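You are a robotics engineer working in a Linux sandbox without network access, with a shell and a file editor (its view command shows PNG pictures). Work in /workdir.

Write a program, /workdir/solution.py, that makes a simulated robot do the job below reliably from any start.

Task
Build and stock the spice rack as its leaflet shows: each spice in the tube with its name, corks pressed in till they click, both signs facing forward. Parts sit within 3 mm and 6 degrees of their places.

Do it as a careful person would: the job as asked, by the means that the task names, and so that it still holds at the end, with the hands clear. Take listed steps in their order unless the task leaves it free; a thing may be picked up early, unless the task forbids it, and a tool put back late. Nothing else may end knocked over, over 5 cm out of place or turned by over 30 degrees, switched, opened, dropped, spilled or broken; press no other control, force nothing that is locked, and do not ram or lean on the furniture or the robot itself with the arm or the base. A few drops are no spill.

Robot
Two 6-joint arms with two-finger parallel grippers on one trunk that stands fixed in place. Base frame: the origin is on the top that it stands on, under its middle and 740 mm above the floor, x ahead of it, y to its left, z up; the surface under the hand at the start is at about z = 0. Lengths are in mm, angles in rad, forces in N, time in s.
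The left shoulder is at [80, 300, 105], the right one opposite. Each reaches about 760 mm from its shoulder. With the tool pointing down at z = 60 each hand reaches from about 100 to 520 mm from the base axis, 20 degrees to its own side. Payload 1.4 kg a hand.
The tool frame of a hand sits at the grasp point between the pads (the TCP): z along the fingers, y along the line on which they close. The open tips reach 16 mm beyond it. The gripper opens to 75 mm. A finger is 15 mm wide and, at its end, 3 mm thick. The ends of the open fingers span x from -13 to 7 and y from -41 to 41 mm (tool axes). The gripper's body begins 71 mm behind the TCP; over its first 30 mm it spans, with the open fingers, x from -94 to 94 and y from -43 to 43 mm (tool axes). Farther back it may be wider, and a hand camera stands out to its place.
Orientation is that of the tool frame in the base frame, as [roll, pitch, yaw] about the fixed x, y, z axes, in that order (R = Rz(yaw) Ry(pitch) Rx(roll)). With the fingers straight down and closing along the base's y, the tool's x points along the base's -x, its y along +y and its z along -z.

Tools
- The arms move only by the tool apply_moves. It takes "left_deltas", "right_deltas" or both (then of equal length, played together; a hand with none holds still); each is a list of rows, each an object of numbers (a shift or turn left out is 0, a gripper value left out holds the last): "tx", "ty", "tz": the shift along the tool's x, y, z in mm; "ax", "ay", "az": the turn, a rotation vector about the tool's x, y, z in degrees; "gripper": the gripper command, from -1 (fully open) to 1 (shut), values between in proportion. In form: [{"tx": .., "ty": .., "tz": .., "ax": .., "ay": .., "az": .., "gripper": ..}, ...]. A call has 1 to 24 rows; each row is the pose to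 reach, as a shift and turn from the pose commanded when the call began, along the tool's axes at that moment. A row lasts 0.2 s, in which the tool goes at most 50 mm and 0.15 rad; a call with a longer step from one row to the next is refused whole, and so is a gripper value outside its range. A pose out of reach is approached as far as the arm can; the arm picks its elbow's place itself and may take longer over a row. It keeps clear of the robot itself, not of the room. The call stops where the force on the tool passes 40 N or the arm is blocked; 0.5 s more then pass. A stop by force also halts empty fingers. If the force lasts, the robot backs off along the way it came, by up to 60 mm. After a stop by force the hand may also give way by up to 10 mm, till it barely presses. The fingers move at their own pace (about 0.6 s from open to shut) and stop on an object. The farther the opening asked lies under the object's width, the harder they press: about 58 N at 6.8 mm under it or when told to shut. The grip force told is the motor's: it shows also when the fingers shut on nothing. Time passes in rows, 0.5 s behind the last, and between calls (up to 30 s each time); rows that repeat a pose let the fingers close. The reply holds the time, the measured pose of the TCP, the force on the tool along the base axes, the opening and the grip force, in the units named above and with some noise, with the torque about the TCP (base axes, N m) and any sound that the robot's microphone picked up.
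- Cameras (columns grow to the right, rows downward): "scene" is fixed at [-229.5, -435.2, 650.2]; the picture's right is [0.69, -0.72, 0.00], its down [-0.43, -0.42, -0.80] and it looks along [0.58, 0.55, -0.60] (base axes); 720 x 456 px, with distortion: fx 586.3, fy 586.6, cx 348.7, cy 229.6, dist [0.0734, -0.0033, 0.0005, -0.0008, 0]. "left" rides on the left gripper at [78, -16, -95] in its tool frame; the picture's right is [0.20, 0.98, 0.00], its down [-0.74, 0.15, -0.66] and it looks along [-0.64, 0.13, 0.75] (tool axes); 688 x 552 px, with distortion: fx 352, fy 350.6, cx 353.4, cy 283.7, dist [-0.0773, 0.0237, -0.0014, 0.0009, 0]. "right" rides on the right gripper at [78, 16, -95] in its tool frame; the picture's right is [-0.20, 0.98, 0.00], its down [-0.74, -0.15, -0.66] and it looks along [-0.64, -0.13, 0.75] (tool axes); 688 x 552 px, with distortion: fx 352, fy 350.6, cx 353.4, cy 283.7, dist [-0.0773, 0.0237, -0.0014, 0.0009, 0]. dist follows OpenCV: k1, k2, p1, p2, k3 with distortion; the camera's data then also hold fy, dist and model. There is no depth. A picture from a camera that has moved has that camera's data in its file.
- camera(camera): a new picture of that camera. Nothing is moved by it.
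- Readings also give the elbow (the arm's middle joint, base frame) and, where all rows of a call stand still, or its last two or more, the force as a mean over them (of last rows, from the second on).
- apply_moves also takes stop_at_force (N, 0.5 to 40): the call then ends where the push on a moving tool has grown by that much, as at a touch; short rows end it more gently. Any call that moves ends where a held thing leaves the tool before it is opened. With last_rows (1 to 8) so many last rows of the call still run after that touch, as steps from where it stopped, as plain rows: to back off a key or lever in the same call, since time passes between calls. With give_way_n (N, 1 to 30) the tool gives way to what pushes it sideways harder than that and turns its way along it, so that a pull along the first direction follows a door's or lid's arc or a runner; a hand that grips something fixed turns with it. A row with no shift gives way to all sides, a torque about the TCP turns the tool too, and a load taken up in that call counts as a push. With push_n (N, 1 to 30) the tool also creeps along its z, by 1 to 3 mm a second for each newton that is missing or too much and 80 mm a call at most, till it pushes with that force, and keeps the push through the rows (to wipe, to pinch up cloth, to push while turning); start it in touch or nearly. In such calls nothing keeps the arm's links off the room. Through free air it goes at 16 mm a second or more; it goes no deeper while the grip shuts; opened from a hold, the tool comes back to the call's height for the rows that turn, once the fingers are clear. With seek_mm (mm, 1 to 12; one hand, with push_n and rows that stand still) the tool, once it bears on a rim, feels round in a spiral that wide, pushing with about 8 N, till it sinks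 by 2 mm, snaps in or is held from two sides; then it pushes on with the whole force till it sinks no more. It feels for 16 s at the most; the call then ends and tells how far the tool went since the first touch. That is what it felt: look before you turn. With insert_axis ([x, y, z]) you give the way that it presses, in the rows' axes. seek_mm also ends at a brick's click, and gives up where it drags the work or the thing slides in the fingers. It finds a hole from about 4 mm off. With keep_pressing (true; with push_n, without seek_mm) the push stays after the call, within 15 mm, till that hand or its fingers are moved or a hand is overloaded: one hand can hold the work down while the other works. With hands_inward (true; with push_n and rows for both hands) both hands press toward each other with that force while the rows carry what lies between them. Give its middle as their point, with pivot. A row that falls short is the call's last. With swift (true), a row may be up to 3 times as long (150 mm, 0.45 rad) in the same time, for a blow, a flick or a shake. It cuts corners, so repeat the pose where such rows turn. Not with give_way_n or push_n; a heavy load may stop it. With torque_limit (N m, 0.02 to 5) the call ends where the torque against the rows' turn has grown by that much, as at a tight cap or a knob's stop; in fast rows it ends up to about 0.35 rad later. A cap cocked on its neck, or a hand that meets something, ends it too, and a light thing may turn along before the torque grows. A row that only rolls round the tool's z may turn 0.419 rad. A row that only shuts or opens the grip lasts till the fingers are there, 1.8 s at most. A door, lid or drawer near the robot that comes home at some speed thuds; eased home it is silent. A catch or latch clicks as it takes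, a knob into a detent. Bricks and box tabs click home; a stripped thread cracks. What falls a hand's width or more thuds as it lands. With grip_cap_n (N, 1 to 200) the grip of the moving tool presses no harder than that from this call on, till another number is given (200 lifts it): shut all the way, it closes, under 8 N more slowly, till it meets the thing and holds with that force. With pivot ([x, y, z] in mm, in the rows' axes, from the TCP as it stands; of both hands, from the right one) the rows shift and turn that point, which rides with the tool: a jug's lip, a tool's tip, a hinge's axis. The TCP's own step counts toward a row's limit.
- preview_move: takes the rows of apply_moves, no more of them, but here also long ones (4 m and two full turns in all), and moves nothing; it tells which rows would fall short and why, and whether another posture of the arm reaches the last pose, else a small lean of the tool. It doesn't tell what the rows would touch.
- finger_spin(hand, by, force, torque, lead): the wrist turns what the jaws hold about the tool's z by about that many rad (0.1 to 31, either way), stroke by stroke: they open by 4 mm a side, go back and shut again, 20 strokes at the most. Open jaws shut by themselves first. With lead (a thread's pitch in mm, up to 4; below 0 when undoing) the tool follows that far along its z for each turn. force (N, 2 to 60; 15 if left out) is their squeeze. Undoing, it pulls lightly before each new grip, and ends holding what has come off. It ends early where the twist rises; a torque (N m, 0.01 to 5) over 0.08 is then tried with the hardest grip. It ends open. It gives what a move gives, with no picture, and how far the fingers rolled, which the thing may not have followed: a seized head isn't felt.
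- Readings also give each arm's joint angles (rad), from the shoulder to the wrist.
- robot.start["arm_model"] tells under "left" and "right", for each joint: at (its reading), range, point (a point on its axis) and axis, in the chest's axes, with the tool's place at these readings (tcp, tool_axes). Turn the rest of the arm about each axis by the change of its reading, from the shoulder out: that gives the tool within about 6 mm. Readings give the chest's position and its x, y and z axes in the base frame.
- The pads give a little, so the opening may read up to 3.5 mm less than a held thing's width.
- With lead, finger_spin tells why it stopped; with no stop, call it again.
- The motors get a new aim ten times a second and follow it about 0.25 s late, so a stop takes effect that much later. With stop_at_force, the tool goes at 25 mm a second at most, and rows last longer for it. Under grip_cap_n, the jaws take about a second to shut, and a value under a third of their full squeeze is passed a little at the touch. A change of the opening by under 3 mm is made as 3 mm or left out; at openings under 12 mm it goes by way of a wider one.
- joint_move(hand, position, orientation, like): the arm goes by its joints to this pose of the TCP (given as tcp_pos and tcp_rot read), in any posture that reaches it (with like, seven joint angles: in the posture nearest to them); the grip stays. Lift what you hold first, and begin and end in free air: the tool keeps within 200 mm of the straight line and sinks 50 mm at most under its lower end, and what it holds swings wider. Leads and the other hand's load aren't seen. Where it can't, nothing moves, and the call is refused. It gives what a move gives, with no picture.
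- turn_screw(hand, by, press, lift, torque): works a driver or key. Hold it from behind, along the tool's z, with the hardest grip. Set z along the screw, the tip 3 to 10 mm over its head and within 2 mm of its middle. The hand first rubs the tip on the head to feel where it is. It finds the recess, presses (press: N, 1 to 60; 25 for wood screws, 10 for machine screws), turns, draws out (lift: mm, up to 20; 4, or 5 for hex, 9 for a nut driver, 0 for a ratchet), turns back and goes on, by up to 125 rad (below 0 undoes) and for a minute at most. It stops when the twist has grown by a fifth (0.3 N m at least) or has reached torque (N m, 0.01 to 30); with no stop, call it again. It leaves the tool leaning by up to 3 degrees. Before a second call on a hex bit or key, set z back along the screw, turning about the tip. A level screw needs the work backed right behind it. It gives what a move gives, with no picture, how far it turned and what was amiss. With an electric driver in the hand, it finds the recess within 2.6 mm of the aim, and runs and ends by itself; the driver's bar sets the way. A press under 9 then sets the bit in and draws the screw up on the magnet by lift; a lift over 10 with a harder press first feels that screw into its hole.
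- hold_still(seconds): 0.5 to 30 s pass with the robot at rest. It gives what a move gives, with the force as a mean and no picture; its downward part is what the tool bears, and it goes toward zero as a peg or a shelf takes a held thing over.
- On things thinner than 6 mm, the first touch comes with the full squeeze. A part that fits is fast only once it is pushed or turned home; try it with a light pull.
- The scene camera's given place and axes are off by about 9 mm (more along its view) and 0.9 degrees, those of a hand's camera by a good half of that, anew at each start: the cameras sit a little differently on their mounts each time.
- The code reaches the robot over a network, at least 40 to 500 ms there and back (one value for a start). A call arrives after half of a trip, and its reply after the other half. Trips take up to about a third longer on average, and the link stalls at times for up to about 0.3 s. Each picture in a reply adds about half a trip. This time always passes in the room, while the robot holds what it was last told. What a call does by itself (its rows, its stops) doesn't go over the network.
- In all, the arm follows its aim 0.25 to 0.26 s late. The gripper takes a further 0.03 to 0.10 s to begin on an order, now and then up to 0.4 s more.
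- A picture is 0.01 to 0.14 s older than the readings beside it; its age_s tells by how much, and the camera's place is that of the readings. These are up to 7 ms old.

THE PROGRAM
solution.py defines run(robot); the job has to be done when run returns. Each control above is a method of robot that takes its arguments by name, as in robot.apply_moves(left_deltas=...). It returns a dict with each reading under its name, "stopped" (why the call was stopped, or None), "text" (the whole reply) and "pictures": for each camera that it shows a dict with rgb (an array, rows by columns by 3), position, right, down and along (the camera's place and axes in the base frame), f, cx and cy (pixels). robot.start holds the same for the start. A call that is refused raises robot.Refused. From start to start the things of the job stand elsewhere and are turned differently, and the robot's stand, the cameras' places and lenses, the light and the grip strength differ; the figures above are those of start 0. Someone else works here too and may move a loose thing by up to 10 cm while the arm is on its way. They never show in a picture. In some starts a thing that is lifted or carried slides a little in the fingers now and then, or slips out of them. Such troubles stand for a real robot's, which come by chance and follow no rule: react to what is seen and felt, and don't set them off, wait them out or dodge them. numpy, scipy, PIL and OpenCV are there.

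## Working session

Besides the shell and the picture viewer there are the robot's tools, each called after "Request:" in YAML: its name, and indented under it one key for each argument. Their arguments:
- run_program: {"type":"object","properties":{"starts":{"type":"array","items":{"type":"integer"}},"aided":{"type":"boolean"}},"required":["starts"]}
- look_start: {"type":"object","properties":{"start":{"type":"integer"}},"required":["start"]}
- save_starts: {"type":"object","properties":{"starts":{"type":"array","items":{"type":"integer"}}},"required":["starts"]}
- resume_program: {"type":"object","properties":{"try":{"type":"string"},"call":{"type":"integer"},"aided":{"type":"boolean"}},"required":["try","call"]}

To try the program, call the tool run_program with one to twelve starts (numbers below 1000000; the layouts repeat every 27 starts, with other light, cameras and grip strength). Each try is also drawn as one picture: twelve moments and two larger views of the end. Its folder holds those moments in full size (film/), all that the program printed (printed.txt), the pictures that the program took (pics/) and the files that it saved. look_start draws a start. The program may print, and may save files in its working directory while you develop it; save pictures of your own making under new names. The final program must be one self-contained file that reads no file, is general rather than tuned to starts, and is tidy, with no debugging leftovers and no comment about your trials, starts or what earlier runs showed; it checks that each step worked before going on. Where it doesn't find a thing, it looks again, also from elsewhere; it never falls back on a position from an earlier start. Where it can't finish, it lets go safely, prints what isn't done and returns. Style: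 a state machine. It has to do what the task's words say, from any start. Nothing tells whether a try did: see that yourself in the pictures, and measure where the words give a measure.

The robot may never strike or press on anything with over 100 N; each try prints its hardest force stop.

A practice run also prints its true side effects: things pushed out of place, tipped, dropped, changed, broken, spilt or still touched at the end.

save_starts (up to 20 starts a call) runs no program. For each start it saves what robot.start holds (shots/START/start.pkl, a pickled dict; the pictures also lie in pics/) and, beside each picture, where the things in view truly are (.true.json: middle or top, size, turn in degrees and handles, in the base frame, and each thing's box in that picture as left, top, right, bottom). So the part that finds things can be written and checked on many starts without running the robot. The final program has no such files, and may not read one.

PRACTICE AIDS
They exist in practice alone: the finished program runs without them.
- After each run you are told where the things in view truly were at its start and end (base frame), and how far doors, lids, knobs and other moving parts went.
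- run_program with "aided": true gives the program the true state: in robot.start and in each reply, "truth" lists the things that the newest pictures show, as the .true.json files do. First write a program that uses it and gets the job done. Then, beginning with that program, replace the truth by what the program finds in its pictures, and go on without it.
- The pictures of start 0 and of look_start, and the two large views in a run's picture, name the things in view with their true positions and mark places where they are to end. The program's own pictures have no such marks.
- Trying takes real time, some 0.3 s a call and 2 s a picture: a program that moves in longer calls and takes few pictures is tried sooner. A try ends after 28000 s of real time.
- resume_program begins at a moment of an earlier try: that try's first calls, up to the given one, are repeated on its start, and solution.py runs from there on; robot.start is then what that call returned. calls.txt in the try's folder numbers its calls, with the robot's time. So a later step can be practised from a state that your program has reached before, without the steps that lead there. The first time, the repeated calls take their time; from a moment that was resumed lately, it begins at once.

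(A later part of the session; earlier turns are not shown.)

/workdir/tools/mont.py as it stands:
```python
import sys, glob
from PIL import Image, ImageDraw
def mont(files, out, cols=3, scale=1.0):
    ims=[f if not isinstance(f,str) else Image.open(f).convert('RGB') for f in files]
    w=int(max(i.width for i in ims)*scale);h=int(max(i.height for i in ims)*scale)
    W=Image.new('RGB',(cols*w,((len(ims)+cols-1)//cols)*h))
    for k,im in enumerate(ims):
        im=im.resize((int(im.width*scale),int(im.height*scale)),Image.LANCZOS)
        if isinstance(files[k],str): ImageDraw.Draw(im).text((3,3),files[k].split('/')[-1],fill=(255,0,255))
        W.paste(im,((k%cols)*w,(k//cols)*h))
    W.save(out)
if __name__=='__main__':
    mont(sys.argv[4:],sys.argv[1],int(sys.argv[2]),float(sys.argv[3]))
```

```bash
cd /workdir && cat lib/60_parts.py lib/65_find.py lib/70_arm.py lib/80_plan.py src/e1.py src/p3.py tools/mkexp.py tools/plans.py
```

```text
# ---------------------------------------------------------------------------------------------
# The parts of the job
# ---------------------------------------------------------------------------------------------

PAD = np.array([-2.0, 0.0, 2.0])


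@dataclass(eq=False)
class Grip:
    """A way to hold a part: the tool's pose in the part's frame."""
    tool: np.ndarray
    width: float
    opening: float
    cost: float


def make_grips(point, heading, tilts, width, play, floor, best_tilt=20, cost=0.0):
    """Grips that lean about their closing line, with the fingers nowhere lower than floor."""
    grips = []
    for tilt in tilts:
        R = rot_z(heading * DEG) @ rot_y(math.pi - tilt * DEG)
        T = pose(R, point - R @ PAD)
        T[2, 3] += max(0.0, floor - apply(T, FINGER_PIECES[0])[:, 2].min())
        grips.append(Grip(T, width, min(OPEN, width + 2 * play), cost + abs(tilt - best_tilt) / 25))
    return grips


@dataclass(eq=False)
class Kind:
    shape: Shape
    grips: list
    turns: int
    entry: float
    push: float


def stick_kind(shape):
    top = shape.height
    return Kind(shape, make_grips((top - 9) * Z, 0, range(0, 71, 7), 12, 11, top - 21), 24, 60, 0)


def header_grips():
    """Grips by the faces, from above or from a side, each with the fingers as far in as the palm allows."""
    grips = []
    for heading, tilt in itertools.product((0, 180), range(-60, 101, 10)):
        spots = grid([-30, -15, 0, 15, 30], [0], range(95, 165, 5))
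        found = [(abs(p[0]), p[2], make_grips(p, heading, [tilt], 3, 9, 0, 0, abs(p[0]) / 15)[0]) for p in spots]
        palm = np.vstack(PALM_PIECES + CAMERA_PIECES + (prism((-66, -94, 6, 0, 0), (-67, -94, 6, 0, 0), 4),))
        found = [f for f in found if HEADER.distance(apply(f[2].tool, palm) * [1, 0, 1]).min() > 10]
        for off in (0, 15, 30):
            grips += [min((f for f in found if f[0] == off), key=lambda f: f[1])[2]] if any(f[0] == off for f in found) else []
    return grips


BASE_KIND = Kind(BASE, [], 1, 0, 0)
UPRIGHT_KIND = Kind(UPRIGHT, make_grips(48 * Z, 90, range(0, 50, 7), 12, 10, 20), 2, 11, 12)
RAIL_KIND = Kind(RAIL, make_grips(6 * Z, 0, range(-14, 43, 7), 48, 12, 2, 5), 2, 12, 14)
TUBE_KIND = Kind(TUBE, make_grips(91 * Z, 0, range(0, 71, 7), 28, 9, 78), 24, 74, 8)
CORK_KIND = Kind(CORK, make_grips(17 * Z, 0, range(0, 50, 7), 30, 9, 9, 14), 24, 10, 25)
BARK_KIND, STALK_KIND = stick_kind(BARK), stick_kind(STALK)
HEADER_KIND = Kind(HEADER, header_grips(), 1, 14, 8)
PRICE_KIND = Kind(PRICE, make_grips(np.array([0, -5, 31]), 90, range(40, 61, 5), 60, 7.5, 18, 50), 1, 12, 8)


@dataclass(eq=False)
class Thing:
    name: str
    shape: Shape
    T: np.ndarray = None

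    def middle(self):
        return apply(self.T, self.shape.middle)


class Part(Thing):
    def __init__(self, name, kind, seat=None):
        super().__init__(name, kind.shape)
        self.kind = kind
        self.seat = None if seat is None else pose(None, seat)
        self.fitted = False


def kit():
    """The parts in the order of the leaflet, each with its seat in the frame of the base."""
    parts = [Part(f"upright {n + 1}", UPRIGHT_KIND, (x, 0, 11)) for n, x in enumerate((-MORTISE_X, MORTISE_X))]
    parts.append(Part("rail", RAIL_KIND, (0, 0, 70)))
    parts += [Part(f"{colour} tube", TUBE_KIND, (x, 0, 8)) for colour, x in zip(("red", "blue", "green"), SOCKET_X)]
    spices = (("cinnamon", BARK_KIND), ("vanilla", STALK_KIND), ("lemongrass", STALK_KIND))
    parts += [Part(name, kind, (x, 0, 10)) for (name, kind), x in zip(spices, SOCKET_X)]
    parts += [Part(f"cork {n + 1}", CORK_KIND, (x, 0, 103)) for n, x in enumerate(SOCKET_X)]
    return parts + [Part("header sign", HEADER_KIND, (0, SLOT_Y, 8)), Part("price sign", PRICE_KIND, (0, -SLOT_Y, 10))]


# ---------------------------------------------------------------------------------------------
# Finding things
# ---------------------------------------------------------------------------------------------


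def find_leaflets(points, known):
    """The leaflets that lean back behind the work, as slabs through the features of their print."""
    points = points[(points[:, 2] > 25) & (norm(points[:, :2]) < 1100)]
    for thing in known:
        points = points[thing.shape.distance(apply(inv(thing.T), points)) > 15]
    slabs = []
    while (plane := best_plane(points, unit([-1, 0, 0.6]), 17 * DEG, 1.5)) is not None:
        off = np.abs(points @ plane[:3] - plane[3])
        on, points = points[off < 2.5], points[off > 4]
        side = unit(np.cross(Z, plane[:3]))
        frame = pose(np.c_[side, -plane[:3], np.cross(plane[:3], side)], X * plane[3] / plane[0])
        on = apply(inv(frame), on)
        on = on[np.argsort(on[:, 0])]
        for run in np.split(on, np.flatnonzero(np.diff(on[:, 0]) > 90) + 1):
            if len(run) >= 15 and np.ptp(run[:, 2]) > 60:
                slab = box(np.ptp(run[:, 0]) + 90, 12, 0, max(run[:, 2].max() + 50, 330), run[[0, -1], 0].mean(), 5)
                slabs.append(Thing("leaflet", Shape([slab], []), frame))
    return slabs


# ---------------------------------------------------------------------------------------------
# An arm
# ---------------------------------------------------------------------------------------------


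class Trouble(Exception):
    """A step didn't work."""


def floats(values):
    return [float(v) for v in values]


class Arm:
    """Moves an arm to true poses. Its aim is the pose that it was last told, in the readings' terms."""

    def __init__(self, robot, hand):
        self.robot, self.hand = robot, hand
        self.signs = np.array([-SIDE[hand], 1, 1, 1, -SIDE[hand], -SIDE[hand]])
        self.note(robot.start)
        self.aim = self.reading()
        self.calibration = Calibration(hand, inv(self.aim) @ told_pose(robot.start["pictures"][hand]))

    def note(self, reply):
        self.q = (np.delete(reply[f"{self.hand}_joint angles"], 2) - [0, 0, 0, 0, math.pi / 2, 0]) * self.signs
        self.gap = reply[f"{self.hand}_finger_gap"]
        self.force = np.array(reply[f"{self.hand}_force"])
        return reply

    def reading(self):
        return links(self.hand, self.q)[-1]

    @property
    def T(self):
        return self.calibration.tool(self.q)

    def aim_for(self, T):
        q = self.calibration.angles(T)
        if q is None:
            raise Trouble(f"a pose is out of the {self.hand} arm's reach")
        return links(self.hand, q)[-1]

    def swing(self, q):
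        """Goes by the joints."""
        aim = links(self.hand, q)[-1]
        like = np.insert(q * self.signs + [0, 0, 0, 0, math.pi / 2, 0], 2, 0)
        reply = self.note(self.robot.joint_move(
            hand=self.hand, position=floats(aim[:3, 3]), like=floats(like),
            orientation=floats(Rotation.from_matrix(aim[:3, :3]).as_euler("xyz"))))
        self.aim = self.reading() if reply["stopped"] else aim
        return reply

    def play(self, aims, grip=None, **options):
        """Plays one row for each aim."""
        rows = [dict(zip(("tx", "ty", "tz", "ax", "ay", "az"), floats(untwist(inv(self.aim) @ aim) / [1, 1, 1, DEG, DEG, DEG])))
                for aim in aims]
        if grip is not None:
            rows[0]["gripper"] = float(grip)
        reply = self.note(self.robot.apply_moves(**{f"{self.hand}_deltas": rows}, **options))
        self.aim = self.reading() if reply["stopped"] or "push_n" in options else aims[-1]
        return reply

    def slide(self, T, step=12.0, **options):
        """Goes along a straight line, by so many mm a row."""
        aim = self.aim_for(T)
        way = untwist(inv(self.aim) @ aim)
        n = min(24, math.ceil(max(norm(way[:3]) / step, norm(way[3:]) / 0.07, 1)))
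        return self.play([between(self.aim, aim, (k + 1) / n) for k in range(n)], **options)

    def settle(self, T, tolerance=0.8, tip=np.zeros(3), tries=4):
        """Makes up for the joints' friction, till a point that rides on the tool is where T has it."""
        for _ in range(tries):
            miss = apply(T, tip) - apply(self.T, tip)
            if norm(miss * [1, 1, 0.4]) < tolerance:
                break
            step = 0.7 * (self.calibration.angles(T) - self.q)
            self.play([links(self.hand, inverse(self.hand, self.aim) + step)[-1]] * 2)

    def open_to(self, gap, **options):
        return self.play([self.aim], grip=1 - 2 * gap / OPEN, **options)

    def down(self):
        """Straight down, in the axes of the rows."""
        way = self.aim_for(shifted(self.T, -10 * Z))[:3, 3] - self.reading()[:3, 3]
        return floats(unit(way @ self.aim[:3, :3]))

    def press(self, force, seek=None, rows=6):
        options = {} if seek is None else {"seek_mm": float(seek)}
        return self.play([self.aim] * rows, push_n=float(force), insert_axis=self.down(), **options)

    def picture(self):
        return Picture(self.robot.camera(camera=self.hand)["pictures"][self.hand], self.calibration, self.gap)


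# ---------------------------------------------------------------------------------------------
# Planning
# ---------------------------------------------------------------------------------------------

ROOMY = 25.0
LINK_RADIUS = 38.0
HOVER = 7.0
APPROACH = 42.0


def fixtures():
    """The feet of the arms and the post between them."""
    feet = [Thing("arm foot", Shape([cylinder(90, 0, 150)], []), pose(None, shoulder(hand) * [1, 1, 0]))
            for hand in SIDE]
    return feet + [Thing("post", Shape([cylinder(120, 0, 40), cylinder(80, 0, 400)], []), pose(None, -12 * X))]


def clearance(points, things, limit=ROOMY):
    """How near the points come to the things, up to a limit."""
    low, high = points.min(0), points.max(0)
    for thing in things:
        middle = thing.middle()
        if norm(middle - np.clip(middle, low, high)) < thing.shape.radius + limit:
            limit = min(limit, thing.shape.distance(apply(inv(thing.T), points)).min())
    return limit


def arm_clearance(arm, q, gap, things, load=None):
    """How near the hand, the links behind it and its load come to the things."""
    T = arm.calibration.tool(q)
    points = hand_cloud(arm.hand, round(gap))
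    points = apply(T, points if load is None else np.vstack([points, load]))
    joints = np.array([frame[:3, 3] for frame in links(arm.hand, q)[2:5]]) + arm.calibration.shift
    bones = np.vstack([np.linspace(joints[0], joints[1], 9), np.linspace(joints[1], joints[2], 3)])
    table = min(points[:, 2].min() + 5 * (points[:, 2].argmin() < 2 * len(FINGER_PIECES[0])), bones[:, 2].min() - LINK_RADIUS)
    return min(clearance(points, things), clearance(bones, things, ROOMY + LINK_RADIUS) - LINK_RADIUS, table)


def stroke_cost(arm, T, rise, gap, things):
    """How awkward it is for the hand to go straight between a pose and the one so much above it."""
    qs = [arm.calibration.angles(shifted(T, h * Z)) for h in np.linspace(0, rise, 2 + int(rise / 30))]
    if any(q is None for q in qs):
        return math.inf
    room = min(min(joint_room(q), q[2] - 0.45) for q in qs) / DEG
    if room < 1.5:
        return math.inf
    cost = 3 * math.exp(-room / 3) + max(0.0, 1.0 - qs[0][2]) * 2
    clear = ROOMY
    for q in qs:
        clear = min(clear, arm_clearance(arm, q, gap, things))
        if clear < 1.5:
            return math.inf
    return cost + 8 * math.exp(-clear / 5)


def turned(T, shape, angle):
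    return T @ pose(rot_z(angle))


def best_turn(arm, part, T, grip, rise, gap, things):
    """The cheapest of the poses of a part that look alike, and its cost."""
    poses = [T @ pose(rot_z(2 * math.pi * k / part.kind.turns)) for k in range(part.kind.turns)]
    costs = [stroke_cost(arm, P @ grip.tool, rise, gap, things) + 0.3 * twisting(arm, P @ grip.tool) for P in poses]
    return min(costs), poses[int(np.argmin(costs))]


def twisting(arm, T):
    q = arm.calibration.angles(T)
    return 0.0 if q is None else abs(q[4]) + abs(q[5])


@dataclass
class Plan:
    cost: float
    arm: Arm
    grip: Grip
    start: np.ndarray
    goal: np.ndarray


def release_height(part):
    """How far above its seat a part is let go."""
    return 0.0 if part.kind.push else 103 + 3 - (part.shape.height - 21)


def plan_move(arms, part, goal, things):
    """The best arm and grip to take a part to a goal, or None."""
    best = None
    for arm, grip in sorted(itertools.product(arms, part.kind.grips), key=lambda pair: pair[1].cost):
        bound = best.cost if best else math.inf
        if grip.cost >= bound:
            break
        there, end = best_turn(arm, part, shifted(goal, release_height(part) * Z), grip, part.kind.entry + HOVER, grip.width + 10, things)
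        if grip.cost + there < bound:
            here, start = best_turn(arm, part, part.T, grip, APPROACH, grip.opening, things)
            if grip.cost + there + here < bound:
                best = Plan(grip.cost + there + here, arm, grip, start, end)
    return best


def way_is_clear(arm, a, b, things, load, margins):
    """Whether the joints can go straight from a to b. Near its ends, the way may be as tight as they are."""
    ends = [arm.calibration.tool(q)[:3, 3] for q in (a, b)]
    n = math.ceil(np.abs(b - a) @ [450, 400, 400, 300, 300, 150] / 25)
    for share in sorted((np.arange(1, n) / n), key=lambda s: min(s, 1 - s) * (1 if round(s * n) % 3 == 0 else 100)):
        q = a + share * (b - a)
        p = arm.calibration.tool(q)[:3, 3]
        need = min(ROOMY - 5, *(m - 2 + 0.15 * norm(p - end) for m, end in zip(margins, ends)))
        if arm_clearance(arm, q, arm.gap, things, load) < need:
            return False
    return True


def route(arm, goal, things, load=None):
    """Joint angles to go through, ending at the goal; or None."""
    def margin(q):
        return arm_clearance(arm, q, arm.gap, things, load)

    def clear(a, b):
        key = a.tobytes(), b.tobytes()
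        if key not in known:
            known[key] = way_is_clear(arm, a, b, things, load, (margin(a), margin(b)))
        return known[key]

    def raised(q):
        """Postures over a posture, the least changed first."""
        T = arm.calibration.tool(q)
        out = rot_z(q[0]) @ X
        found = []
        for up, back, lean in grid([25, 60, 110, 170], [0, 40, 100], [0, 12, 25, 45]):
            via = arm.calibration.angles(pose(turn(np.cross(out, Z) * lean * DEG) @ T[:3, :3], T[:3, 3] + up * Z - back * out))
            if via is not None and joint_room(via) > 3 * DEG:
                found.append((up + back + 3 * lean, via))
        return [via for _, via in sorted(found, key=lambda f: f[0]) if margin(via) >= ROOMY - 5]

    known = {}
    if clear(arm.q, goal):
        return [goal]
    firsts = [arm.q] + [q for q in raised(arm.q)[::2] if clear(arm.q, q)]
    lasts = [goal] + [q for q in raised(goal)[::2] if clear(q, goal)]
    for i, j in sorted(itertools.product(range(len(firsts)), range(len(lasts))), key=lambda ij: sum(ij) + max(ij)):
        if clear(firsts[i], lasts[j]):
            return [firsts[i]] * (i > 0) + [lasts[j]] * (j > 0) + [goal]
    return None

import pickle, base64, time
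LOG=[]
class Rec:
    def __init__(s,r): s.r=r; s.start=r.start; s.Refused=r.Refused
    def __getattr__(s,n):
        def f(**k):
            o=getattr(s.r,n)(**k); LOG.append((n,k,o)); return o
        return f
def P(*a): print(*[np.round(x,1) if isinstance(x,(np.ndarray,float,np.floating)) else x for x in a])
def err(T,G): return np.r_[T[:3,3]-G[:3,3],np.degrees(turn_vector(T[:3,:3]@G[:3,:3].T))]
def tail(r): return r['stopped'], [l for l in r['text'].split('\n') if not l.startswith(('left_','right_','chest','t:'))]
def travel(arm,T,things,load=None):
    way=route(arm,arm.calibration.angles(T),things,load)
    if way is None: raise Trouble('no route')
    for q in way:
        r=arm.swing(q)
        if r['stopped']: P('swing',tail(r))
SHOTS=[]
def shot(arm,tag,*sh):
    p=arm.picture();SHOTS.append((tag,p.rgb.copy()));return p
def mark(p,shape,T,others,col):
    for u,v in p.project(apply(T,visible_edges(p,shape,T,others)[:,:3])): cv2.circle(SHOTS[-1][1],(int(u*16),int(v*16)),10,col,-1,cv2.LINE_AA,4)
def run(robot):
    robot=Rec(robot)
    try: job(robot)
    finally:
        pickle.dump(LOG,open('log.pkl','wb'))
        for i,(t,im) in enumerate(SHOTS): cv2.imwrite('s%02d_%s.png'%(i,t.replace(' ','')),im[...,::-1])
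def job(robot):
    D=pickle.loads(base64.b64decode(DATA))
    key=min(D,key=lambda k:norm(D[k]['id']-robot.start['pictures']['scene']['position']));D=D[key]
    arms=[Arm(robot,h) for h in SIDE]
    for a in arms: a.calibration.__dict__.update(D[a.hand])
    parts=kit();base=Part('base',BASE_KIND);base.T=D['base']
    for p,T in zip(parts,D['parts']): p.T=T
    fixed=fixtures()+[Thing('card stand',CARD_STAND,D['stands'][0]),Thing('filling stand',FILLING_STAND,D['stands'][1])]+[Thing('leaflet',Shape([Solid(c,h,False)],[]),T) for c,h,T in D['leaf']]+[base]
    for a in arms:
        T=a.T;out=rot_z(a.q[0])@X
        a.slide(pose(turn(np.cross(out,Z)*20*DEG)@T[:3,:3],T[:3,3]+100*Z-40*out))
        a.swing(a.calibration.angles(polar_pose(a.hand,50*SIDE[a.hand],220,260,35)))
    last=None
    for part in parts:
        if part.name not in TODO: continue
        oth=fixed+[q for q in parts if q is not part]
        plan=plan_move(arms,part,base.T@part.seat,oth)
        if plan is None: P(part.name,'NO PLAN');continue
        arm,g=plan.arm,plan.grip;P('==',part.name,arm.hand,round(math.degrees(math.acos(-g.tool[2,2]))),len(LOG))
        if last and last is not arm: travel(last,polar_pose(last.hand,50*SIDE[last.hand],220,260,35),oth+[part])
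        last=arm;sym=inv(base.T@part.seat)@plan.goal
        arm.open_to(g.opening);travel(arm,shifted(plan.start@g.tool,APPROACH*Z),oth+[part])
        p=shot(arm,part.name+' pre')
        T,f=locate([p],part.shape,plan.start,np.array([3,3,.7,.7*DEG,.7*DEG,0 if part.shape.round else 1.5*DEG]),oth,(8,4));mark(p,part.shape,T,oth,(0,255,0))
        P('seen',round(f.support,2),f.count,err(T,plan.start))
        G=T@g.tool;arm.slide(shifted(G,APPROACH*Z));arm.slide(G,8);arm.settle(G,1.0);P('at grasp',err(arm.T,G))
        r=arm.open_to(0);r=arm.play([arm.aim]*2);held=inv(arm.T)@T;P('shut',arm.gap,r[arm.hand+'_gripper_force'],err(arm.T,G),arm.force)
        held[1,3]-=(held@inv(inv(g.tool)))[1,3]
        r=arm.slide(shifted(G,APPROACH*Z),6);P('lifted',arm.gap,tail(r),arm.force)
        p=shot(arm,part.name+' lift');tool=p.T@inv(arm.calibration.mount);hs=np.array([2.5,.6,2.5,.7*DEG,3*DEG,.7*DEG])
        T,f=locate([p],part.shape,tool@held,hs,[],(6,3),tool);mark(p,part.shape,T,[],(0,255,0));P('in hand',round(f.support,2),f.count,err(inv(tool)@T,held));held=inv(tool)@T
        goal=base.T@part.seat@sym;hover=shifted(goal,(part.kind.entry+HOVER)*Z)
        travel(arm,hover@inv(held),oth,apply(held,part.shape.cloud))
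        p=shot(arm,part.name+' hover');tool=p.T@inv(arm.calibration.mount)
        T,f=locate([p],part.shape,tool@held,hs,[],(6,3),tool);mark(p,part.shape,T,[],(0,255,0));P('in hand',round(f.support,2),f.count,err(inv(tool)@T,held));held=inv(tool)@T;part.T=T
        B,f=locate([p],BASE,base.T,np.array([2,2,1,.3*DEG,.3*DEG,.5*DEG]),parts,(6,3));mark(p,BASE,B,parts,(0,255,255));P('base',round(f.support,2),f.count,err(B,base.T))
        goal=B@part.seat@sym;hover=shifted(goal,(part.kind.entry+3)*Z)@inv(held)
        arm.slide(hover,4);n=len(LOG);arm.settle(hover,0.7,held[:3,3]);P('hover',len(LOG)-n,err(arm.T@held,goal),arm.force)
        if part.kind.push:
            if part.kind is TUBE_KIND:
                r=arm.slide(shifted(goal,18*Z)@inv(held),3,stop_at_force=10);P('down',err(arm.T@held,goal),tail(r),arm.force)
            t0=LOG[-1][2].get('t',0);r=arm.press(part.kind.push,5);P('seek',r['t']-t0,err(arm.T@held,goal),tail(r),arm.force)
            r=arm.press(part.kind.push);P('press',err(arm.T@held,goal),tail(r),arm.force)
        else:
            r=arm.slide(goal@inv(held),5);P('down',err(arm.T@held,goal),tail(r))
        p=shot(arm,part.name+' seated');mark(p,part.shape,goal,[],(0,255,0))
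        r=arm.open_to(min(OPEN,g.width+12));P('open',arm.gap,tail(r));part.T=base.T@part.seat
        arm.slide(shifted(arm.T,30*Z),6)
        p=shot(arm,part.name+' after');mark(p,part.shape,goal,[],(0,255,0))
SURVEY = {
 'left': [(85, 280, 200, 20, -90, 35), (80, 260, 200, 15, 10, 20), (45, 330, 210, 15, 80, 15), (25, 240, 200, 15, 0, 0), (45, 220, 240, 30, -100, 10), (10, 310, 240, 25, -110, 25), (-5, 300, 210, 15, -40, 15), (-5, 200, 210, 18, 20, -15), (-30, 220, 200, 15, -20, 0), (-25, 320, 210, 25, -110, 35), (-45, 240, 220, 25, -110, 15), (-55, 260, 200, 15, -10, 10), (-40, 340, 200, 20, 40, -15), (-65, 170, 240, 35, 110, 0)],
 'right': [(-5, 240, 200, 15, -90, -5), (5, 300, 210, 15, -30, 15), (10, 210, 200, 15, 20, -15), (35, 220, 200, 15, -10, 0), (30, 230, 220, 30, 90, -25), (40, 330, 220, 25, 110, -35), (60, 270, 220, 35, 110, -35), (55, 260, 200, 15, 10, -10), (45, 340, 200, 20, -40, 15), (65, 170, 240, 35, -110, 0)]}
def tcp(r,h): return pose(Rotation.from_euler('xyz',r[h+'_tcp_rot']).as_matrix(), r[h+'_tcp_pos'])
def row(T0,T):
    D=np.linalg.inv(T0)@T; v=Rotation.from_matrix(D[:3,:3]).as_rotvec(degrees=True)
    return dict(zip(['tx','ty','tz','ax','ay','az'],map(float,[*D[:3,3],*v])))
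def run(robot):
    keep('start', robot.start)
    rows={}
    for h in SIDE:
        T0=tcp(robot.start,h); w=T0[:2,3]-[60,300*SIDE[h]]; az=math.atan2(w[1],w[0]); out=np.array([math.cos(az),math.sin(az),0])
        rows[h+'_deltas']=[row(T0,pose(Rotation.from_rotvec(np.cross(out,[0,0,1])*math.radians(t)).as_matrix()@T0[:3,:3],T0[:3,3]+[0,0,z]-out*b)) for z,t,b in [(20,1,0),(45,6,0),(70,12,8),(95,18,25),(110,22,45)]]
    r=keep('mv',robot.apply_moves(**rows))
    if 'out of reach' in r['text'] or r['stopped']: print(r['text'])
    for h in SIDE: jm(robot,h,polar(h,25*SIDE[h],250,300,65))
    for g in [-1,0,0.8]:
        r=keep('grip',robot.apply_moves(left_deltas=[{'gripper':g}],right_deltas=[{'gripper':g}])); cam(robot,'left'); cam(robot,'right')
    jm(robot,'right',polar('right',-50,220,260,35))
    for i,p in enumerate(SURVEY['left']):
        jm(robot,'left',polar('left',*p)); cam(robot,'left')
        if i in (0,13): cam(robot,'scene')
    jm(robot,'left',polar('left',50,220,260,35)); cam(robot,'scene')
    for p in SURVEY['right']:
        jm(robot,'right',polar('right',*p)); cam(robot,'right')
    pickle.dump(LOG, open('log.pkl', 'wb'))
from dev import *
import base64
D={}
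for s in map(int,sys.argv[3:]):
    run=f'006_start{s}';cal,b=calibrated(run);arms,base,parts,fixed=layout(s)
    # truth in the calibrated frame
    T=base.T;sp=np.array([4,4,.1,.01*DEG,.01*DEG,1*DEG]);T2,f=locate(b.pictures,BASE,T,sp,[],(8,4));off=T2[:3,3]-T[:3,3]
    D[s]={'id':FakeRobot(s).start['pictures']['scene']['position'],'base':T2,'parts':[shifted(p.T,off) for p in parts],'stands':[shifted(t.T,off) for t in fixed if 'stand' in t.name],
      'leaf':[(t.shape.solids[0].centre,t.shape.solids[0].half,t.T) for t in fixed if t.name=='leaflet'],**{h:cal[h].__dict__ for h in SIDE}}
open('/workdir/solution.py','w').write(open('/workdir/tools/lib_all.py').read()+'\nDATA=%r\nTODO=%r\n'%(base64.b64encode(pickle.dumps(D)),sys.argv[2].split(','))+open(sys.argv[1]).read())
from dev import *
for s in map(int,sys.argv[1:]):
    rb=FakeRobot(s);arms=[Arm(rb,h) for h in SIDE];base,parts,st=world_from_truth(things(f'006_start{s}') if f'006_start{s}' in RUNS else LAY[s])
    if base.T[1,0]>0: base.T=base.T@pose(rot_z(math.pi))
    fixed=fixtures()+st+leaflets_for(s)+[base];o='';t0=time.time()
    for p in parts:
        if p.T is None: o+=' ?';p.T=base.T@p.seat;continue
        oth=fixed+[q for q in parts if q is not p and q.T is not None]
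        pl=plan_move(arms,p,base.T@p.seat,oth)
        o+=' %s:'%(p.name[:2]+p.name[-1])+('%s%d(%.1f)'%(pl.arm.hand[0],round(math.degrees(math.acos(-pl.grip.tool[2,2]))),pl.cost) if pl else 'NONE(%d,%d)'%tuple(p.T[:2,3]))
        p.T=base.T@p.seat
    print(s,base.T[:2,3],'%.0fs'%(time.time()-t0),o,flush=True)
```

```bash
cd /workdir && cat tools/dev.py tools/py tools/build.sh
```

```text
import sys,pickle,glob,time,warnings,os
sys.path.insert(0,'/workdir/tools')
from lib_all import *
import lib_all
from PIL import Image
from mont import mont
np.set_printoptions(precision=2,suppress=True,linewidth=170)
def load(run): return pickle.load(open(f'/workdir/runs/{run}/log.pkl','rb'))
def tcp(r,h): return pose(Rotation.from_euler('xyz',r[h+'_tcp_rot']).as_matrix(), r[h+'_tcp_pos'])
def shots(run):
    out=[];last=None
    for tag,r in load(run):
        if 'left_tcp_pos' in r: last=r
        for c,p in r['pictures'].items(): out.append((c,p,last,r))
    return out
def truth(run):
    d={}
    for tag,r in load(run):
        for t in r.get('truth',[]) or []: d[(t['name'],tuple(t['centre']))]=t
    return list(d.values())
RUNS=sorted((r.split('/')[-1] for r in glob.glob('/workdir/runs/006_*')),key=lambda r:int(r.split('start')[1]))
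def calibrated(run,verbose=False):
    S=shots(run);cal={}
    f=f'/workdir/runs/{run}/cal.pkl'
    if os.path.exists(f) and not verbose:
        cal,b,Ts=pickle.load(open(f,'rb'))
        b.pictures=[Picture(s[1],cal[s[0]],s[2][s[0]+'_finger_gap']) for s in S[9:] if s[0]!='scene']
        for p,T in zip(b.pictures,Ts): p.T=T
        return cal,b
    for h in SIDE:
        M=[untwist(inv(tcp(s[2],h))@told_pose(s[1])) for s in S if s[0]==h];cal[h]=Calibration(h,twist(np.mean(M,0)))
        t=time.time();sup=fit_mount(cal[h],[Picture(s[1],cal[h],s[2][h+'_finger_gap']) for s in S[3:9] if s[0]==h])
        if verbose>1: print(run,h,'%.2f %.1fs'%(sup,time.time()-t),untwist(inv(cal[h].told_mount)@cal[h].mount)*[1,1,1,57.3,57.3,57.3])
    P=[Picture(s[1],cal[s[0]],s[2][s[0]+'_finger_gap']) for s in S[9:] if s[0]!='scene']
    t=time.time();b=Bundle(P);t1=time.time();b.solve((30,20,10,6,3,2,1,.7));b.mark_table();b.solve((3,1.5,.7))
    from types import SimpleNamespace as NS
    flats=[]
    for name,shape in (('rack base',BASE),('top rail',RAIL)):
        T=true_pose([t for t in things(run) if t['name']==name][0]);sp=np.array([5,5,3,.5*DEG,.5*DEG,1*DEG])
        V=[view_of(p,shape,T,sp) for p in P];V=[v for v in V if len(v[1])>100];x=search_edges(V,6,(8,4,4),200)*sp
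        flats.append(NS(shape=shape,T=slid(T,x[[0,1,5]])))
    b.solve((3,3,2,2,1.5,1,1,.7,.7,.7),flats)
    if verbose:
        pts=b.points[b.sure()];tb=pts[(abs(pts[:,2])<7)&(pts[:,1]>330)]
        print('  %.1f+%.1fs'%(t1-t,time.time()-t1),len(b.points),len(pts),'inl %.2f'%(b.miss<1).mean(),'min/pic',np.sort(np.bincount(b.seen_in,b.miss<1))[:3],'nudge %.2f'%b.x[30:].std(),'table',len(tb),np.percentile(tb[:,2],[25,50,75]) if len(tb) else 0)
        for k in (0,1): print('    ',(b.x[15*k:15*k+15]*ARM_SPREAD*([57.3]*6+[1]*6+[57.3]*3)).round(1))
    b.pictures=None;pickle.dump((cal,b,[p.T for p in P]),open(f,'wb'));b.pictures=P
    return cal,b
LAY=pickle.load(open('/workdir/view/layouts.pkl','rb'))
def things(run):
    d={}
    for t in LAY[int(run.split('start')[1])%27]+truth(run):
        if 'size' in t: d[(t['name'],tuple(t['centre']))]=t
    return list(d.values())
def virtual(p,c,size,n=400):
    z=unit(c-p.T[:3,3]);x=unit(np.cross(z,Z));y=np.cross(z,x)
    g=np.linspace(-size,size,n);P=c+g[None,:,None]*x+g[:,None,None]*y
    uv=p.project(P).astype(np.float32);im=cv2.remap(p.rgb,uv[...,0],uv[...,1],cv2.INTER_CUBIC)
    def to(Q):
        d=Q-p.T[:3,3];d=d/(d@z)[...,None]*norm(c-p.T[:3,3]);return np.stack([d@x,d@y],-1)/size*(n-1)/2+(n-1)/2
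    return im,to
def true_pose(t):
    return pose(rot_z(t['yaw']*DEG),[t['centre'][0],t['centre'][1],t['foot_top_z'][0]])
def view_of(p,shape,T,spread):
    e=shape.outline(apply(inv(T),p.T[:3,3]));e=e[p.shows(p.project(apply(T,e[:,:3])))]
    C=inv(p.T)@T
    return p,e,lambda x:C@twist(x*spread)
def draw(im,uv,col=(0,255,0),k=1):
    for u,v in uv: cv2.circle(im,(int(round(((u+.5)*k-.5)*16)),int(round(((v+.5)*k-.5)*16))),12,col,-1,cv2.LINE_AA,4)
def ang(r,h='left'):
    q=np.array(r[h+'_joint angles']);sg=-SIDE[h];return np.array([sg*q[0],q[1],q[3],q[4],sg*(q[5]-math.pi/2),sg*q[6]])
def rectify(p,F,ext,res):
    xs=np.arange(ext[0],ext[1],res);ys=np.arange(ext[3],ext[2],-res);P=apply(F,np.stack([*np.meshgrid(xs,ys),np.zeros((len(ys),len(xs)))],-1))
    uv=p.project(P).astype(np.float32);im=cv2.remap(p.rgb,uv[...,0],uv[...,1],cv2.INTER_CUBIC).astype(np.float32);im[~p.shows(uv)]=np.nan;return im
def ruled(im,ext,res,step=10):
    im=np.nan_to_num(im).astype(np.uint8).copy()
    for x in np.arange(np.ceil(ext[0]/step)*step,ext[1],step):
        u=int(round((x-ext[0])/res));cv2.putText(im,'%d'%x,(u-8,12),0,0.35,(0,0,255))
        for y in np.arange(np.ceil(ext[2]/step)*step,ext[3],step):
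            v=int(round((ext[3]-y)/res));cv2.circle(im,(u,v),1,(0,255,255),-1)
            if x<ext[0]+step: cv2.putText(im,'%d'%y,(2,v+3),0,0.35,(0,0,255))
    return Image.fromarray(im)
warnings.simplefilter('ignore')
from types import SimpleNamespace as NS
NAMES={'rack upright':'upright','top rail':'rail','red-labelled tube':'red tube','blue-labelled tube':'blue tube','green-labelled tube':'green tube','long cinnamon bark':'cinnamon','vanilla pod bundle':'vanilla','lemongrass stalk':'lemongrass','cork stopper':'cork','header sign':'header sign','price sign':'price sign'}
def world_from_truth(th):
    parts=kit();base=Part('base',BASE_KIND)
    for t in th:
        if t['name']=='rack base': base.T=true_pose(t)
        for p in parts:
            if p.T is None and t['name'] in NAMES and p.name.startswith(NAMES[t['name']]): p.T=true_pose(t);break
    P={p.name:p for p in parts};st=[]
    st.append(Thing('card stand',CARD_STAND,P['header sign'].T@pose(None,(0,-69,-5))))
    for n,y in (('vanilla',0),('cinnamon',-90)):
        if P[n].T is not None: st.append(Thing('filling stand',FILLING_STAND,P[n].T@pose(None,(-30,y,-5))));break
    return base,parts,st
class FakeRobot:
    def __init__(self,s): self.start=pickle.load(open(f'/workdir/shots/{s}/start.pkl','rb'))
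def leaflets_for(s):
    run=f'006_start{s}'
    if run in RUNS:
        cal,b=calibrated(run);base,parts,st=world_from_truth(things(run));return find_leaflets(b.points[b.sure()],[t for t in [base]+parts+st if t.T is not None])
    base=[t for t in LAY[s] if t['name']=='rack base'][0]
    R=np.c_[-Y,[.866,0,-.5],[.5,0,.866]]
    return [Thing('leaflet',Shape([box(1400,12,0,330,0,5)],[]),pose(R,[max(base['centre'][0]+95,480),100,0]))]
def why(arm,T,rise,gap,things):
    qs=[arm.calibration.angles(shifted(T,h*Z)) for h in np.linspace(0,rise,2+int(rise/30))]
    if any(q is None for q in qs): return 'reach'
    r=np.min([np.minimum(q-JOINT_LOW,JOINT_HIGH-q) for q in qs],0)/DEG
    if r.min()<1.5: return 'j%d:%d'%(r.argmin()+1,r.min())
    if min(q[2] for q in qs)<.48: return 'stretch'
    c=[(min(arm_clearance(arm,q,gap,[t]) for q in qs),t.name[:6]) for t in things];return '%s:%.0f'%min(c)[::-1]
def layout(s):
    rb=FakeRobot(s);arms=[Arm(rb,h) for h in SIDE];base,parts,st=world_from_truth(things(f'006_start{s}') if f'006_start{s}' in RUNS else LAY[s])
    if base.T[1,0]>0: base.T=base.T@pose(rot_z(math.pi))
    return arms,base,parts,fixtures()+st+leaflets_for(s)+[base]
def diag(s,name):
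    arms,base,parts,fixed=layout(s)
    for p in parts:
        if p.name==name: break
        p.T=base.T@p.seat
    oth=fixed+[q for q in parts if q is not p and q.T is not None];print(s,name,p.T[:3,3],'->',(base.T@p.seat)[:3,3])
    for a in arms:
        for lab,T,rise,gapf in (('pick',p.T,APPROACH,lambda g:g.opening),('place',shifted(base.T@p.seat,release_height(p)*Z),p.kind.entry+HOVER,lambda g:g.width+10)):
            o=[]
            for g in p.kind.grips:
                w=[why(a,T@pose(rot_z(2*math.pi*k/p.kind.turns))@g.tool,rise,gapf(g),oth) for k in range(p.kind.turns)]
                w=[x for x in w if x[0]!='j' and x!='reach'] or w
                o.append('%d=%s'%(round(math.degrees(math.acos(-g.tool[2,2]))),'/'.join(w[:3])))
            print('  ',a.hand,lab,' '.join(o))
#!/bin/bash
/workdir/tools/build.sh; OMP_NUM_THREADS=1 OPENBLAS_NUM_THREADS=1 PYTHONDONTWRITEBYTECODE=1 PYTHONPATH=$PYTHONPATH:/workdir/tools exec python "$@"
#!/bin/bash
cd /workdir; cat lib/*.py > tools/lib_all.py; [ "$1" = sol ] && cp tools/lib_all.py solution.py; true
```

View /workdir/start0/pics/000_scene.png

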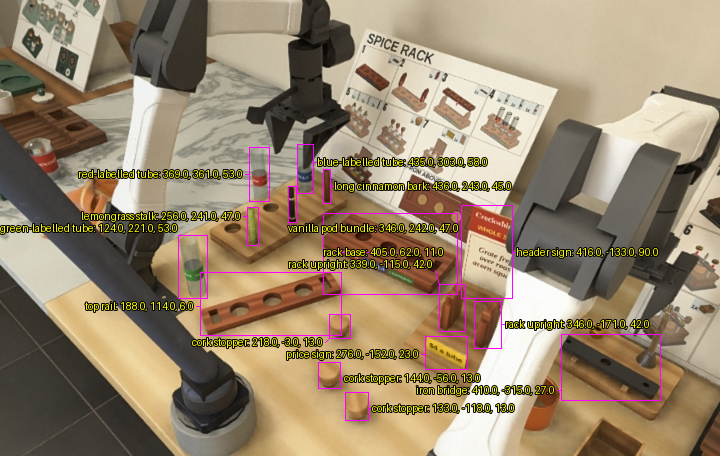

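```bash
cd /workdir && tools/py tools/mkexp.py src/e1.py "upright 1,upright 2,rail,red tube,cinnamon,cork 1,header sign,price sign" 2 9 13 && wc solution.py && python -c "import ast;ast.parse(open('solution.py').read())"
```

```text
 1216  6799 72847 solution.py
```

Request:
run_program:
  starts: [2,9,13]

```text
start 2: the program crashed; ended at 168 s after 104 calls; force stops 0; side effects: rack rail is still touched; picture: runs/008_start2/film.png
truly, at the start (base frame, mm): rack base middle [398.0, 189.0, 11.0], turned -75.0 degrees; top rail middle [238.0, 64.0, 6.0], turned -95.0 degrees; rack upright middle [374.0, 1.0, 42.0], turned -87.0 degrees; rack upright middle [377.0, -55.0, 42.0], turned -87.0 degrees; red-labelled tube middle [261.0, 277.0, 53.0], turned -27.0 degrees; long cinnamon bark middle [427.0, 349.0, 45.0], turned -90.0 degrees; blue-labelled tube middle [458.0, 455.0, 53.0], turned -74.0 degrees; vanilla pod bundle middle [337.0, 349.0, 47.0], turned -90.0 degrees; green-labelled tube middle [167.0, 316.0, 53.0], turned 1.0 degrees; lemongrass stalk middle [247.0, 349.0, 47.0], turned -90.0 degrees; header sign middle [450.0, -24.0, 90.0], turned -87.0 degrees; price sign middle [309.0, -30.0, 23.0], turned -87.0 degrees; cork stopper middle [139.0, -160.0, 13.0], turned 161.0 degrees; cork stopper middle [357.0, -184.0, 13.0], turned 97.0 degrees; cork stopper middle [120.0, 145.0, 13.0], turned 175.0 degrees; burr spindle middle [465.0, -250.0, 64.0], turned -90.0 degrees
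truly, at the end (base frame, mm): rack base middle [396.0, 190.0, 11.0], turned -74.0 degrees; top rail middle [394.0, 235.0, 49.0], turned -14.0 degrees; rack upright middle [295.0, 298.0, 6.0], turned 5.0 degrees; rack upright middle [413.0, 163.0, 28.0], turned -158.0 degrees; red-labelled tube middle [200.0, 254.0, 14.0], turned -84.0 degrees; long cinnamon bark middle [427.0, 349.0, 45.0], turned -90.0 degrees; vanilla pod bundle middle [337.0, 349.0, 47.0], turned -90.0 degrees; green-labelled tube middle [167.0, 316.0, 53.0], turned 1.0 degrees; lemongrass stalk middle [247.0, 349.0, 47.0], turned -90.0 degrees; header sign middle [449.0, -24.0, 90.0], turned -87.0 degrees; price sign middle [309.0, -30.0, 23.0], turned -87.0 degrees; cork stopper middle [139.0, -160.0, 13.0], turned 161.0 degrees; cork stopper middle [120.0, 145.0, 13.0], turned 175.0 degrees; filling stand middle [337.0, 380.0, 9.0], turned -90.0 degrees; rack leaflet middle [626.0, 227.0, 133.0], turned -88.0 degrees; card stand middle [381.0, -27.0, 20.0], turned -87.0 degrees
.   1.6  0.  -0.3 -0.1]
shut 47.2 54.7 [-0.4  0.1  1.   0.2 -0.2 -0.1] [ 0.3 -0.8  0.1]
lifted 47.2 (None, ["left joints allow a turn about the tool's z of: [1.222, -2.967]"]) [ 0.4  0.2 -2. ]
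in hand 0.8 164 [ 0.3  0.1 -1.   0.3  0.2 -0. ]
in hand 0.8 162 [ 0.  -0.2 -0.2  0.1  0.1 -0. ]
base 0.7 44 [-1.7 -0.5  0.1  0.   0.   0.4]
hover 4 [ 0.4  0.5 16.3  0.2 -0.4 -0.1] [4.  0.6 5.1]
seek 17.2 [ 0.5  2.5 14.7 -2.7 -4.7  0.4] (None, ["left joints allow a turn about the tool's z of: [1.047, -3.142]", 'the left tool went since the first touch: [-1.3, 1.5, -0.1]']) [ 8.2 -2.4 10.3]
press [ 2.8  1.  10.4 -3.3 -5.9 -0.5] (None, ["left joints allow a turn about the tool's z of: [1.047, -3.142]"]) [ 0.8 -0.6 11.3]
open 60.5 (None, ["left joints allow a turn about the tool's z of: [1.047, -3.142]"])
== red tube left 21 78
seen 0.2 147 [-2.9  4.7 -0.  -0.3 -0.2  0. ]
at grasp [-0.6 -0.3  0.  -0.2  0.1 -0.1]
shut 48.0 52.6 [-0.4 -0.4  0.1 -0.2  0.1 -0.1] [-0.2  0.1  0.7]
lifted 48.0 (None, ["left joints allow a turn about the tool's z of: [2.793, -1.745]"]) [-0.9 -1.1 -3.3]
in hand 0.2 144 [ 0.3  1.  -3.  -0.5  1.1  0.2]
in hand 0.2 144 [-1.2  0.5  2.2 -0.2 -1.7  0.1]
base 0.6 84 [-1.5 -0.1  0.3 -0.1 -0.  -0.1]
hover 2 [ 0.2 -0.1 76.  -0.1  0.1 -0.3] [-1.3  0.9 -2.9]
down [-3.   0.6 16.3  0.1  0.7 -0.1] (None, ["left joints allow a turn about the tool's z of: [1.92, -2.269]"]) [1.5 0.  0.3]
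seek 12.6 [  1.2  -0.8 -54.5  -0.2  -0.5  -0.1] (None, ["left joints allow a turn about the tool's z of: [1.92, -2.269]"]) [-0.7  0.5  3.7]
press [  4.1  -1.4 -60.   -0.4  -0.9   0.1] (None, ["left joints allow a turn about the tool's z of: [1.92, -2.269]"]) [ 2.  -0.7  8.9]
open 47.6 (None, ["left joints allow a turn about the tool's z of: [1.92, -2.269]"])
== cinnamon left 21 103
Traceback (most recent call last):
  File "solution.py", line 1164, in run
    try: job(robot)
         ~~~^^^^^^^
  File "solution.py", line 1189, in job
    arm.open_to(g.opening);travel(arm,shifted(plan.start@g.tool,APPROACH*Z),oth+[part])
                           ~~~~~~^^^^^^^^^^^^^^^^^^^^^^^^^^^^^^^^^^^^^^^^^^^^^^^^^^^^^^
  File "solution.py", line 1153, in travel
    if way is None: raise Trouble('no route')
                    ^^^^^^^^^^^^^^^^^^^^^^^^^
<run_path>.Trouble: no route

start 9: the program crashed; ended at 92 s after 56 calls; force stops 0; side effects: none; picture: runs/008_start9/film.png
truly, at the start (base frame, mm): rack base middle [369.0, 267.0, 11.0], turned -110.0 degrees; top rail middle [172.0, 273.0, 6.0], turned 76.0 degrees; rack upright middle [377.0, 93.0, 42.0], turned -90.0 degrees; rack upright middle [377.0, 37.0, 42.0], turned -90.0 degrees; red-labelled tube middle [141.0, 440.0, 53.0], turned 54.0 degrees; long cinnamon bark middle [427.0, 449.0, 45.0], turned -90.0 degrees; blue-labelled tube middle [150.0, 555.0, 53.0], turned 76.0 degrees; vanilla pod bundle middle [337.0, 449.0, 47.0], turned -90.0 degrees; green-labelled tube middle [519.0, 503.0, 53.0], turned 178.0 degrees; lemongrass stalk middle [247.0, 449.0, 47.0], turned -90.0 degrees; header sign middle [451.0, 65.0, 90.0], turned -90.0 degrees; price sign middle [310.0, 65.0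, 23.0], turned -90.0 degrees; cork stopper middle [160.0, -84.0, 13.0], turned -132.0 degrees; cork stopper middle [181.0, 51.0, 13.0], turned -75.0 degrees; cork stopper middle [249.0, -9.0, 13.0], turned 178.0 degrees; walnut mill box middle [402.0, -310.0, 67.0], turned -90.0 degrees
truly, at the end (base frame, mm): rack base middle [367.0, 266.0, 11.0], turned -109.0 degrees; top rail middle [172.0, 273.0, 6.0], turned 76.0 degrees; rack upright middle [396.0, 351.0, 46.0], turned -108.0 degrees; rack upright middle [338.0, 181.0, 46.0], turned -109.0 degrees; long cinnamon bark middle [427.0, 449.0, 45.0], turned -90.0 degrees; blue-labelled tube middle [150.0, 555.0, 53.0], turned 76.0 degrees; vanilla pod bundle middle [337.0, 449.0, 47.0], turned -90.0 degrees; green-labelled tube middle [519.0, 503.0, 53.0], turned 178.0 degrees; lemongrass stalk middle [247.0, 449.0, 47.0], turned -90.0 degrees; header sign middle [450.0, 65.0, 90.0], turned -90.0 degrees; price sign middle [310.0, 65.0, 23.0], turned -90.0 degrees; cork stopper middle [160.0, -84.0, 13.0], turned -132.0 degrees; cork stopper middle [181.0, 51.0, 13.0], turned -75.0 degrees; cork stopper middle [249.0, -9.0, 13.0], turned 178.0 degrees; card stand middle [382.0, 65.0, 20.0], turned -90.0 degrees; copper hopper middle [292.0, -75.0, 23.0], turned -90.0 degrees
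 [ 3.9  0.4  0.3  0.   0.3 -0.3]
at grasp [-0.3 -0.1  0.9  0.1 -0.1 -0.1]
shut 11.2 50.4 [-0.6 -0.2  0.1  0.1  0.1 -0.2] [-1.9 -0.1 -0.4]
lifted 11.2 (None, ["left joints allow a turn about the tool's z of: [2.793, -1.222]"]) [-1.1 -0.2 -3.2]
in hand 0.7 54 [ 0.4 -0.  -1.2  0.1  1.3  0.1]
in hand 0.6 52 [ 1.7 -0.1 -2.3 -0.1  1.7 -0.2]
base 0.9 237 [-0.1 -0.9  1.7 -0.2  0.3  1. ]
hover 4 [ 0.4 -0.7 14.  -0.2 -0.1  0.1] [ 1.1 -0.8 -0.2]
seek 5.8 [ 2.1 -1.9 -0.7 -0.7 -0.1  0.1] ('stopped in row 6 (left hand): it sank and bears again, or is held from two sides; the commanded pose is now the measured one', ["left joints allow a turn about the tool's z of: [2.269, -2.094]", 'the left tool went since the first touch: [2.4, -0.8, -9.7]', 'stopped in row 6 (left hand): it sank and bears again, or is held from two sides; the commanded pose is now the measured one']) [ 2.7 -1.8  0.5]
press [ 2.3 -2.7 -2.4 -1.1 -0.9  0. ] (None, ["left joints allow a turn about the tool's z of: [2.269, -2.094]"]) [-1.8  0.3 11.9]
open 24.1 (None, ["left joints allow a turn about the tool's z of: [2.269, -2.094]"])
== rail left 14 53
Traceback (most recent call last):
  File "solution.py", line 1164, in run
    try: job(robot)
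         ~~~^^^^^^^
  File "solution.py", line 1189, in job
    arm.open_to(g.opening);travel(arm,shifted(plan.start@g.tool,APPROACH*Z),oth+[part])
                           ~~~~~~^^^^^^^^^^^^^^^^^^^^^^^^^^^^^^^^^^^^^^^^^^^^^^^^^^^^^^
  File "solution.py", line 1155, in travel
    r=arm.swing(q)
  File "solution.py", line 944, in swing
    reply = self.note(self.robot.joint_move(
                      ~~~~~~~~~~~~~~~~~~~~~^
  File "solution.py", line 1146, in f
    o=getattr(s.r,n)(**k); LOG.append((n,k,o)); return o
Refused: it found no way there; nothing moved

start 13: the program crashed; ended at 44 s after 30 calls; force stops 0; side effects: none; picture: runs/008_start13/film.png
truly, at the start (base frame, mm): rack base middle [353.0, 95.0, 11.0], turned -93.0 degrees; top rail middle [254.0, 84.0, 6.0], turned -93.0 degrees; rack upright middle [338.0, -113.0, 42.0], turned -86.0 degrees; rack upright middle [342.0, -169.0, 42.0], turned -86.0 degrees; red-labelled tube middle [144.0, 130.0, 53.0], turned 102.0 degrees; long cinnamon bark middle [430.0, 265.0, 45.0], turned -92.0 degrees; blue-labelled tube middle [439.0, 84.0, 53.0], turned -100.0 degrees; vanilla pod bundle middle [340.0, 268.0, 47.0], turned -92.0 degrees; green-labelled tube middle [149.0, 216.0, 53.0], turned -38.0 degrees; lemongrass stalk middle [250.0, 272.0, 47.0], turned -92.0 degrees; header sign middle [413.0, -136.0, 90.0], turned -86.0 degrees; price sign middle [273.0, -146.0, 23.0], turned -86.0 degrees; cork stopper middle [149.0, -151.0, 13.0], turned 142.0 degrees; cork stopper middle [168.0, -53.0, 13.0], turned 17.0 degrees; cork stopper middle [175.0, 39.0, 13.0], turned 43.0 degrees; iron bridge middle [410.0, -315.0, 27.0], turned -90.0 degrees
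truly, at the end (base frame, mm): rack base middle [353.0, 95.0, 11.0], turned -93.0 degrees; top rail middle [254.0, 84.0, 6.0], turned -93.0 degrees; rack upright middle [357.0, 186.0, 46.0], turned -93.0 degrees; rack upright middle [342.0, -169.0, 42.0], turned -86.0 degrees; red-labelled tube middle [144.0, 130.0, 53.0], turned 102.0 degrees; long cinnamon bark middle [430.0, 265.0, 45.0], turned -92.0 degrees; blue-labelled tube middle [439.0, 84.0, 53.0], turned -100.0 degrees; vanilla pod bundle middle [340.0, 268.0, 47.0], turned -92.0 degrees; green-labelled tube middle [149.0, 216.0, 53.0], turned -38.0 degrees; lemongrass stalk middle [250.0, 272.0, 47.0], turned -92.0 degrees; header sign middle [413.0, -136.0, 90.0], turned -86.0 degrees; price sign middle [273.0, -146.0, 23.0], turned -86.0 degrees; cork stopper middle [149.0, -151.0, 13.0], turned 142.0 degrees; cork stopper middle [168.0, -53.0, 13.0], turned 17.0 degrees; cork stopper middle [175.0, 39.0, 13.0], turned 43.0 degrees; filling stand middle [342.0, 299.0, 9.0], turned -92.0 degrees
== upright 1 left 28 4
seen 0.6 118 [ 4.7  1.7  0.6 -0.3  0.6 -0.3]
at grasp [-0.3 -0.2  0.  -0.  -0.  -0.1]
shut 11.1 49.9 [ 0.1 -0.8  0.1 -0.2 -0.1 -0.1] [ 1.1 -2.5 -0.6]
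lifted 11.1 (None, ["left joints allow a turn about the tool's z of: [0.698, -0.873]"]) [-6.5 11.8 -4.7]
in hand 0.6 52 [-0.   0.3 -1.6  0.1  0.9  0.3]
in hand 0.6 54 [-0.   0.2  0.2 -0.   0.2 -0. ]
base 0.8 195 [ 0.9  0.8  1.1 -0.2  0.3  0.3]
hover 4 [ 0.  -0.1 13.8 -0.2  0.  -0. ] [-0.8 -0.7 -3.9]
seek 6.9 [ 3.6 -0.2 -2.6 -0.7  0.6 -0.3] ('stopped in row 6 (left hand): it sank and bears again, or is held from two sides; the commanded pose is now the measured one', ["left joints allow a turn about the tool's z of: [2.443, -1.745]", 'the left tool went since the first touch: [4.6, 0.9, -11.6]', 'stopped in row 6 (left hand): it sank and bears again, or is held from two sides; the commanded pose is now the measured one']) [0.3 0.7 0.2]
press [ 3.5 -0.2 -4.2 -1.  -0.1 -0.3] (None, ["left joints allow a turn about the tool's z of: [2.443, -1.745]"]) [-6.8  1.5  9.5]
open 24.0 (None, ["left joints allow a turn about the tool's z of: [2.443, -1.745]"])
== upright 2 right 28 30
Traceback (most recent call last):
  File "solution.py", line 1164, in run
    try: job(robot)
         ~~~^^^^^^^
  File "solution.py", line 1187, in job
    if last and last is not arm: travel(last,polar_pose(last.hand,50*SIDE[last.hand],220,260,35),oth+[part])
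                                 ~~~~~~^^^^^^^^^^^^^^^^^^^^^^^^^^^^^^^^^^^^^^^^^^^^^^^^^^^^^^^^^^^^^^^^^^^^^
  File "solution.py", line 1153, in travel
    if way is None: raise Trouble('no route')
                    ^^^^^^^^^^^^^^^^^^^^^^^^^
<run_path>.Trouble: no route
```

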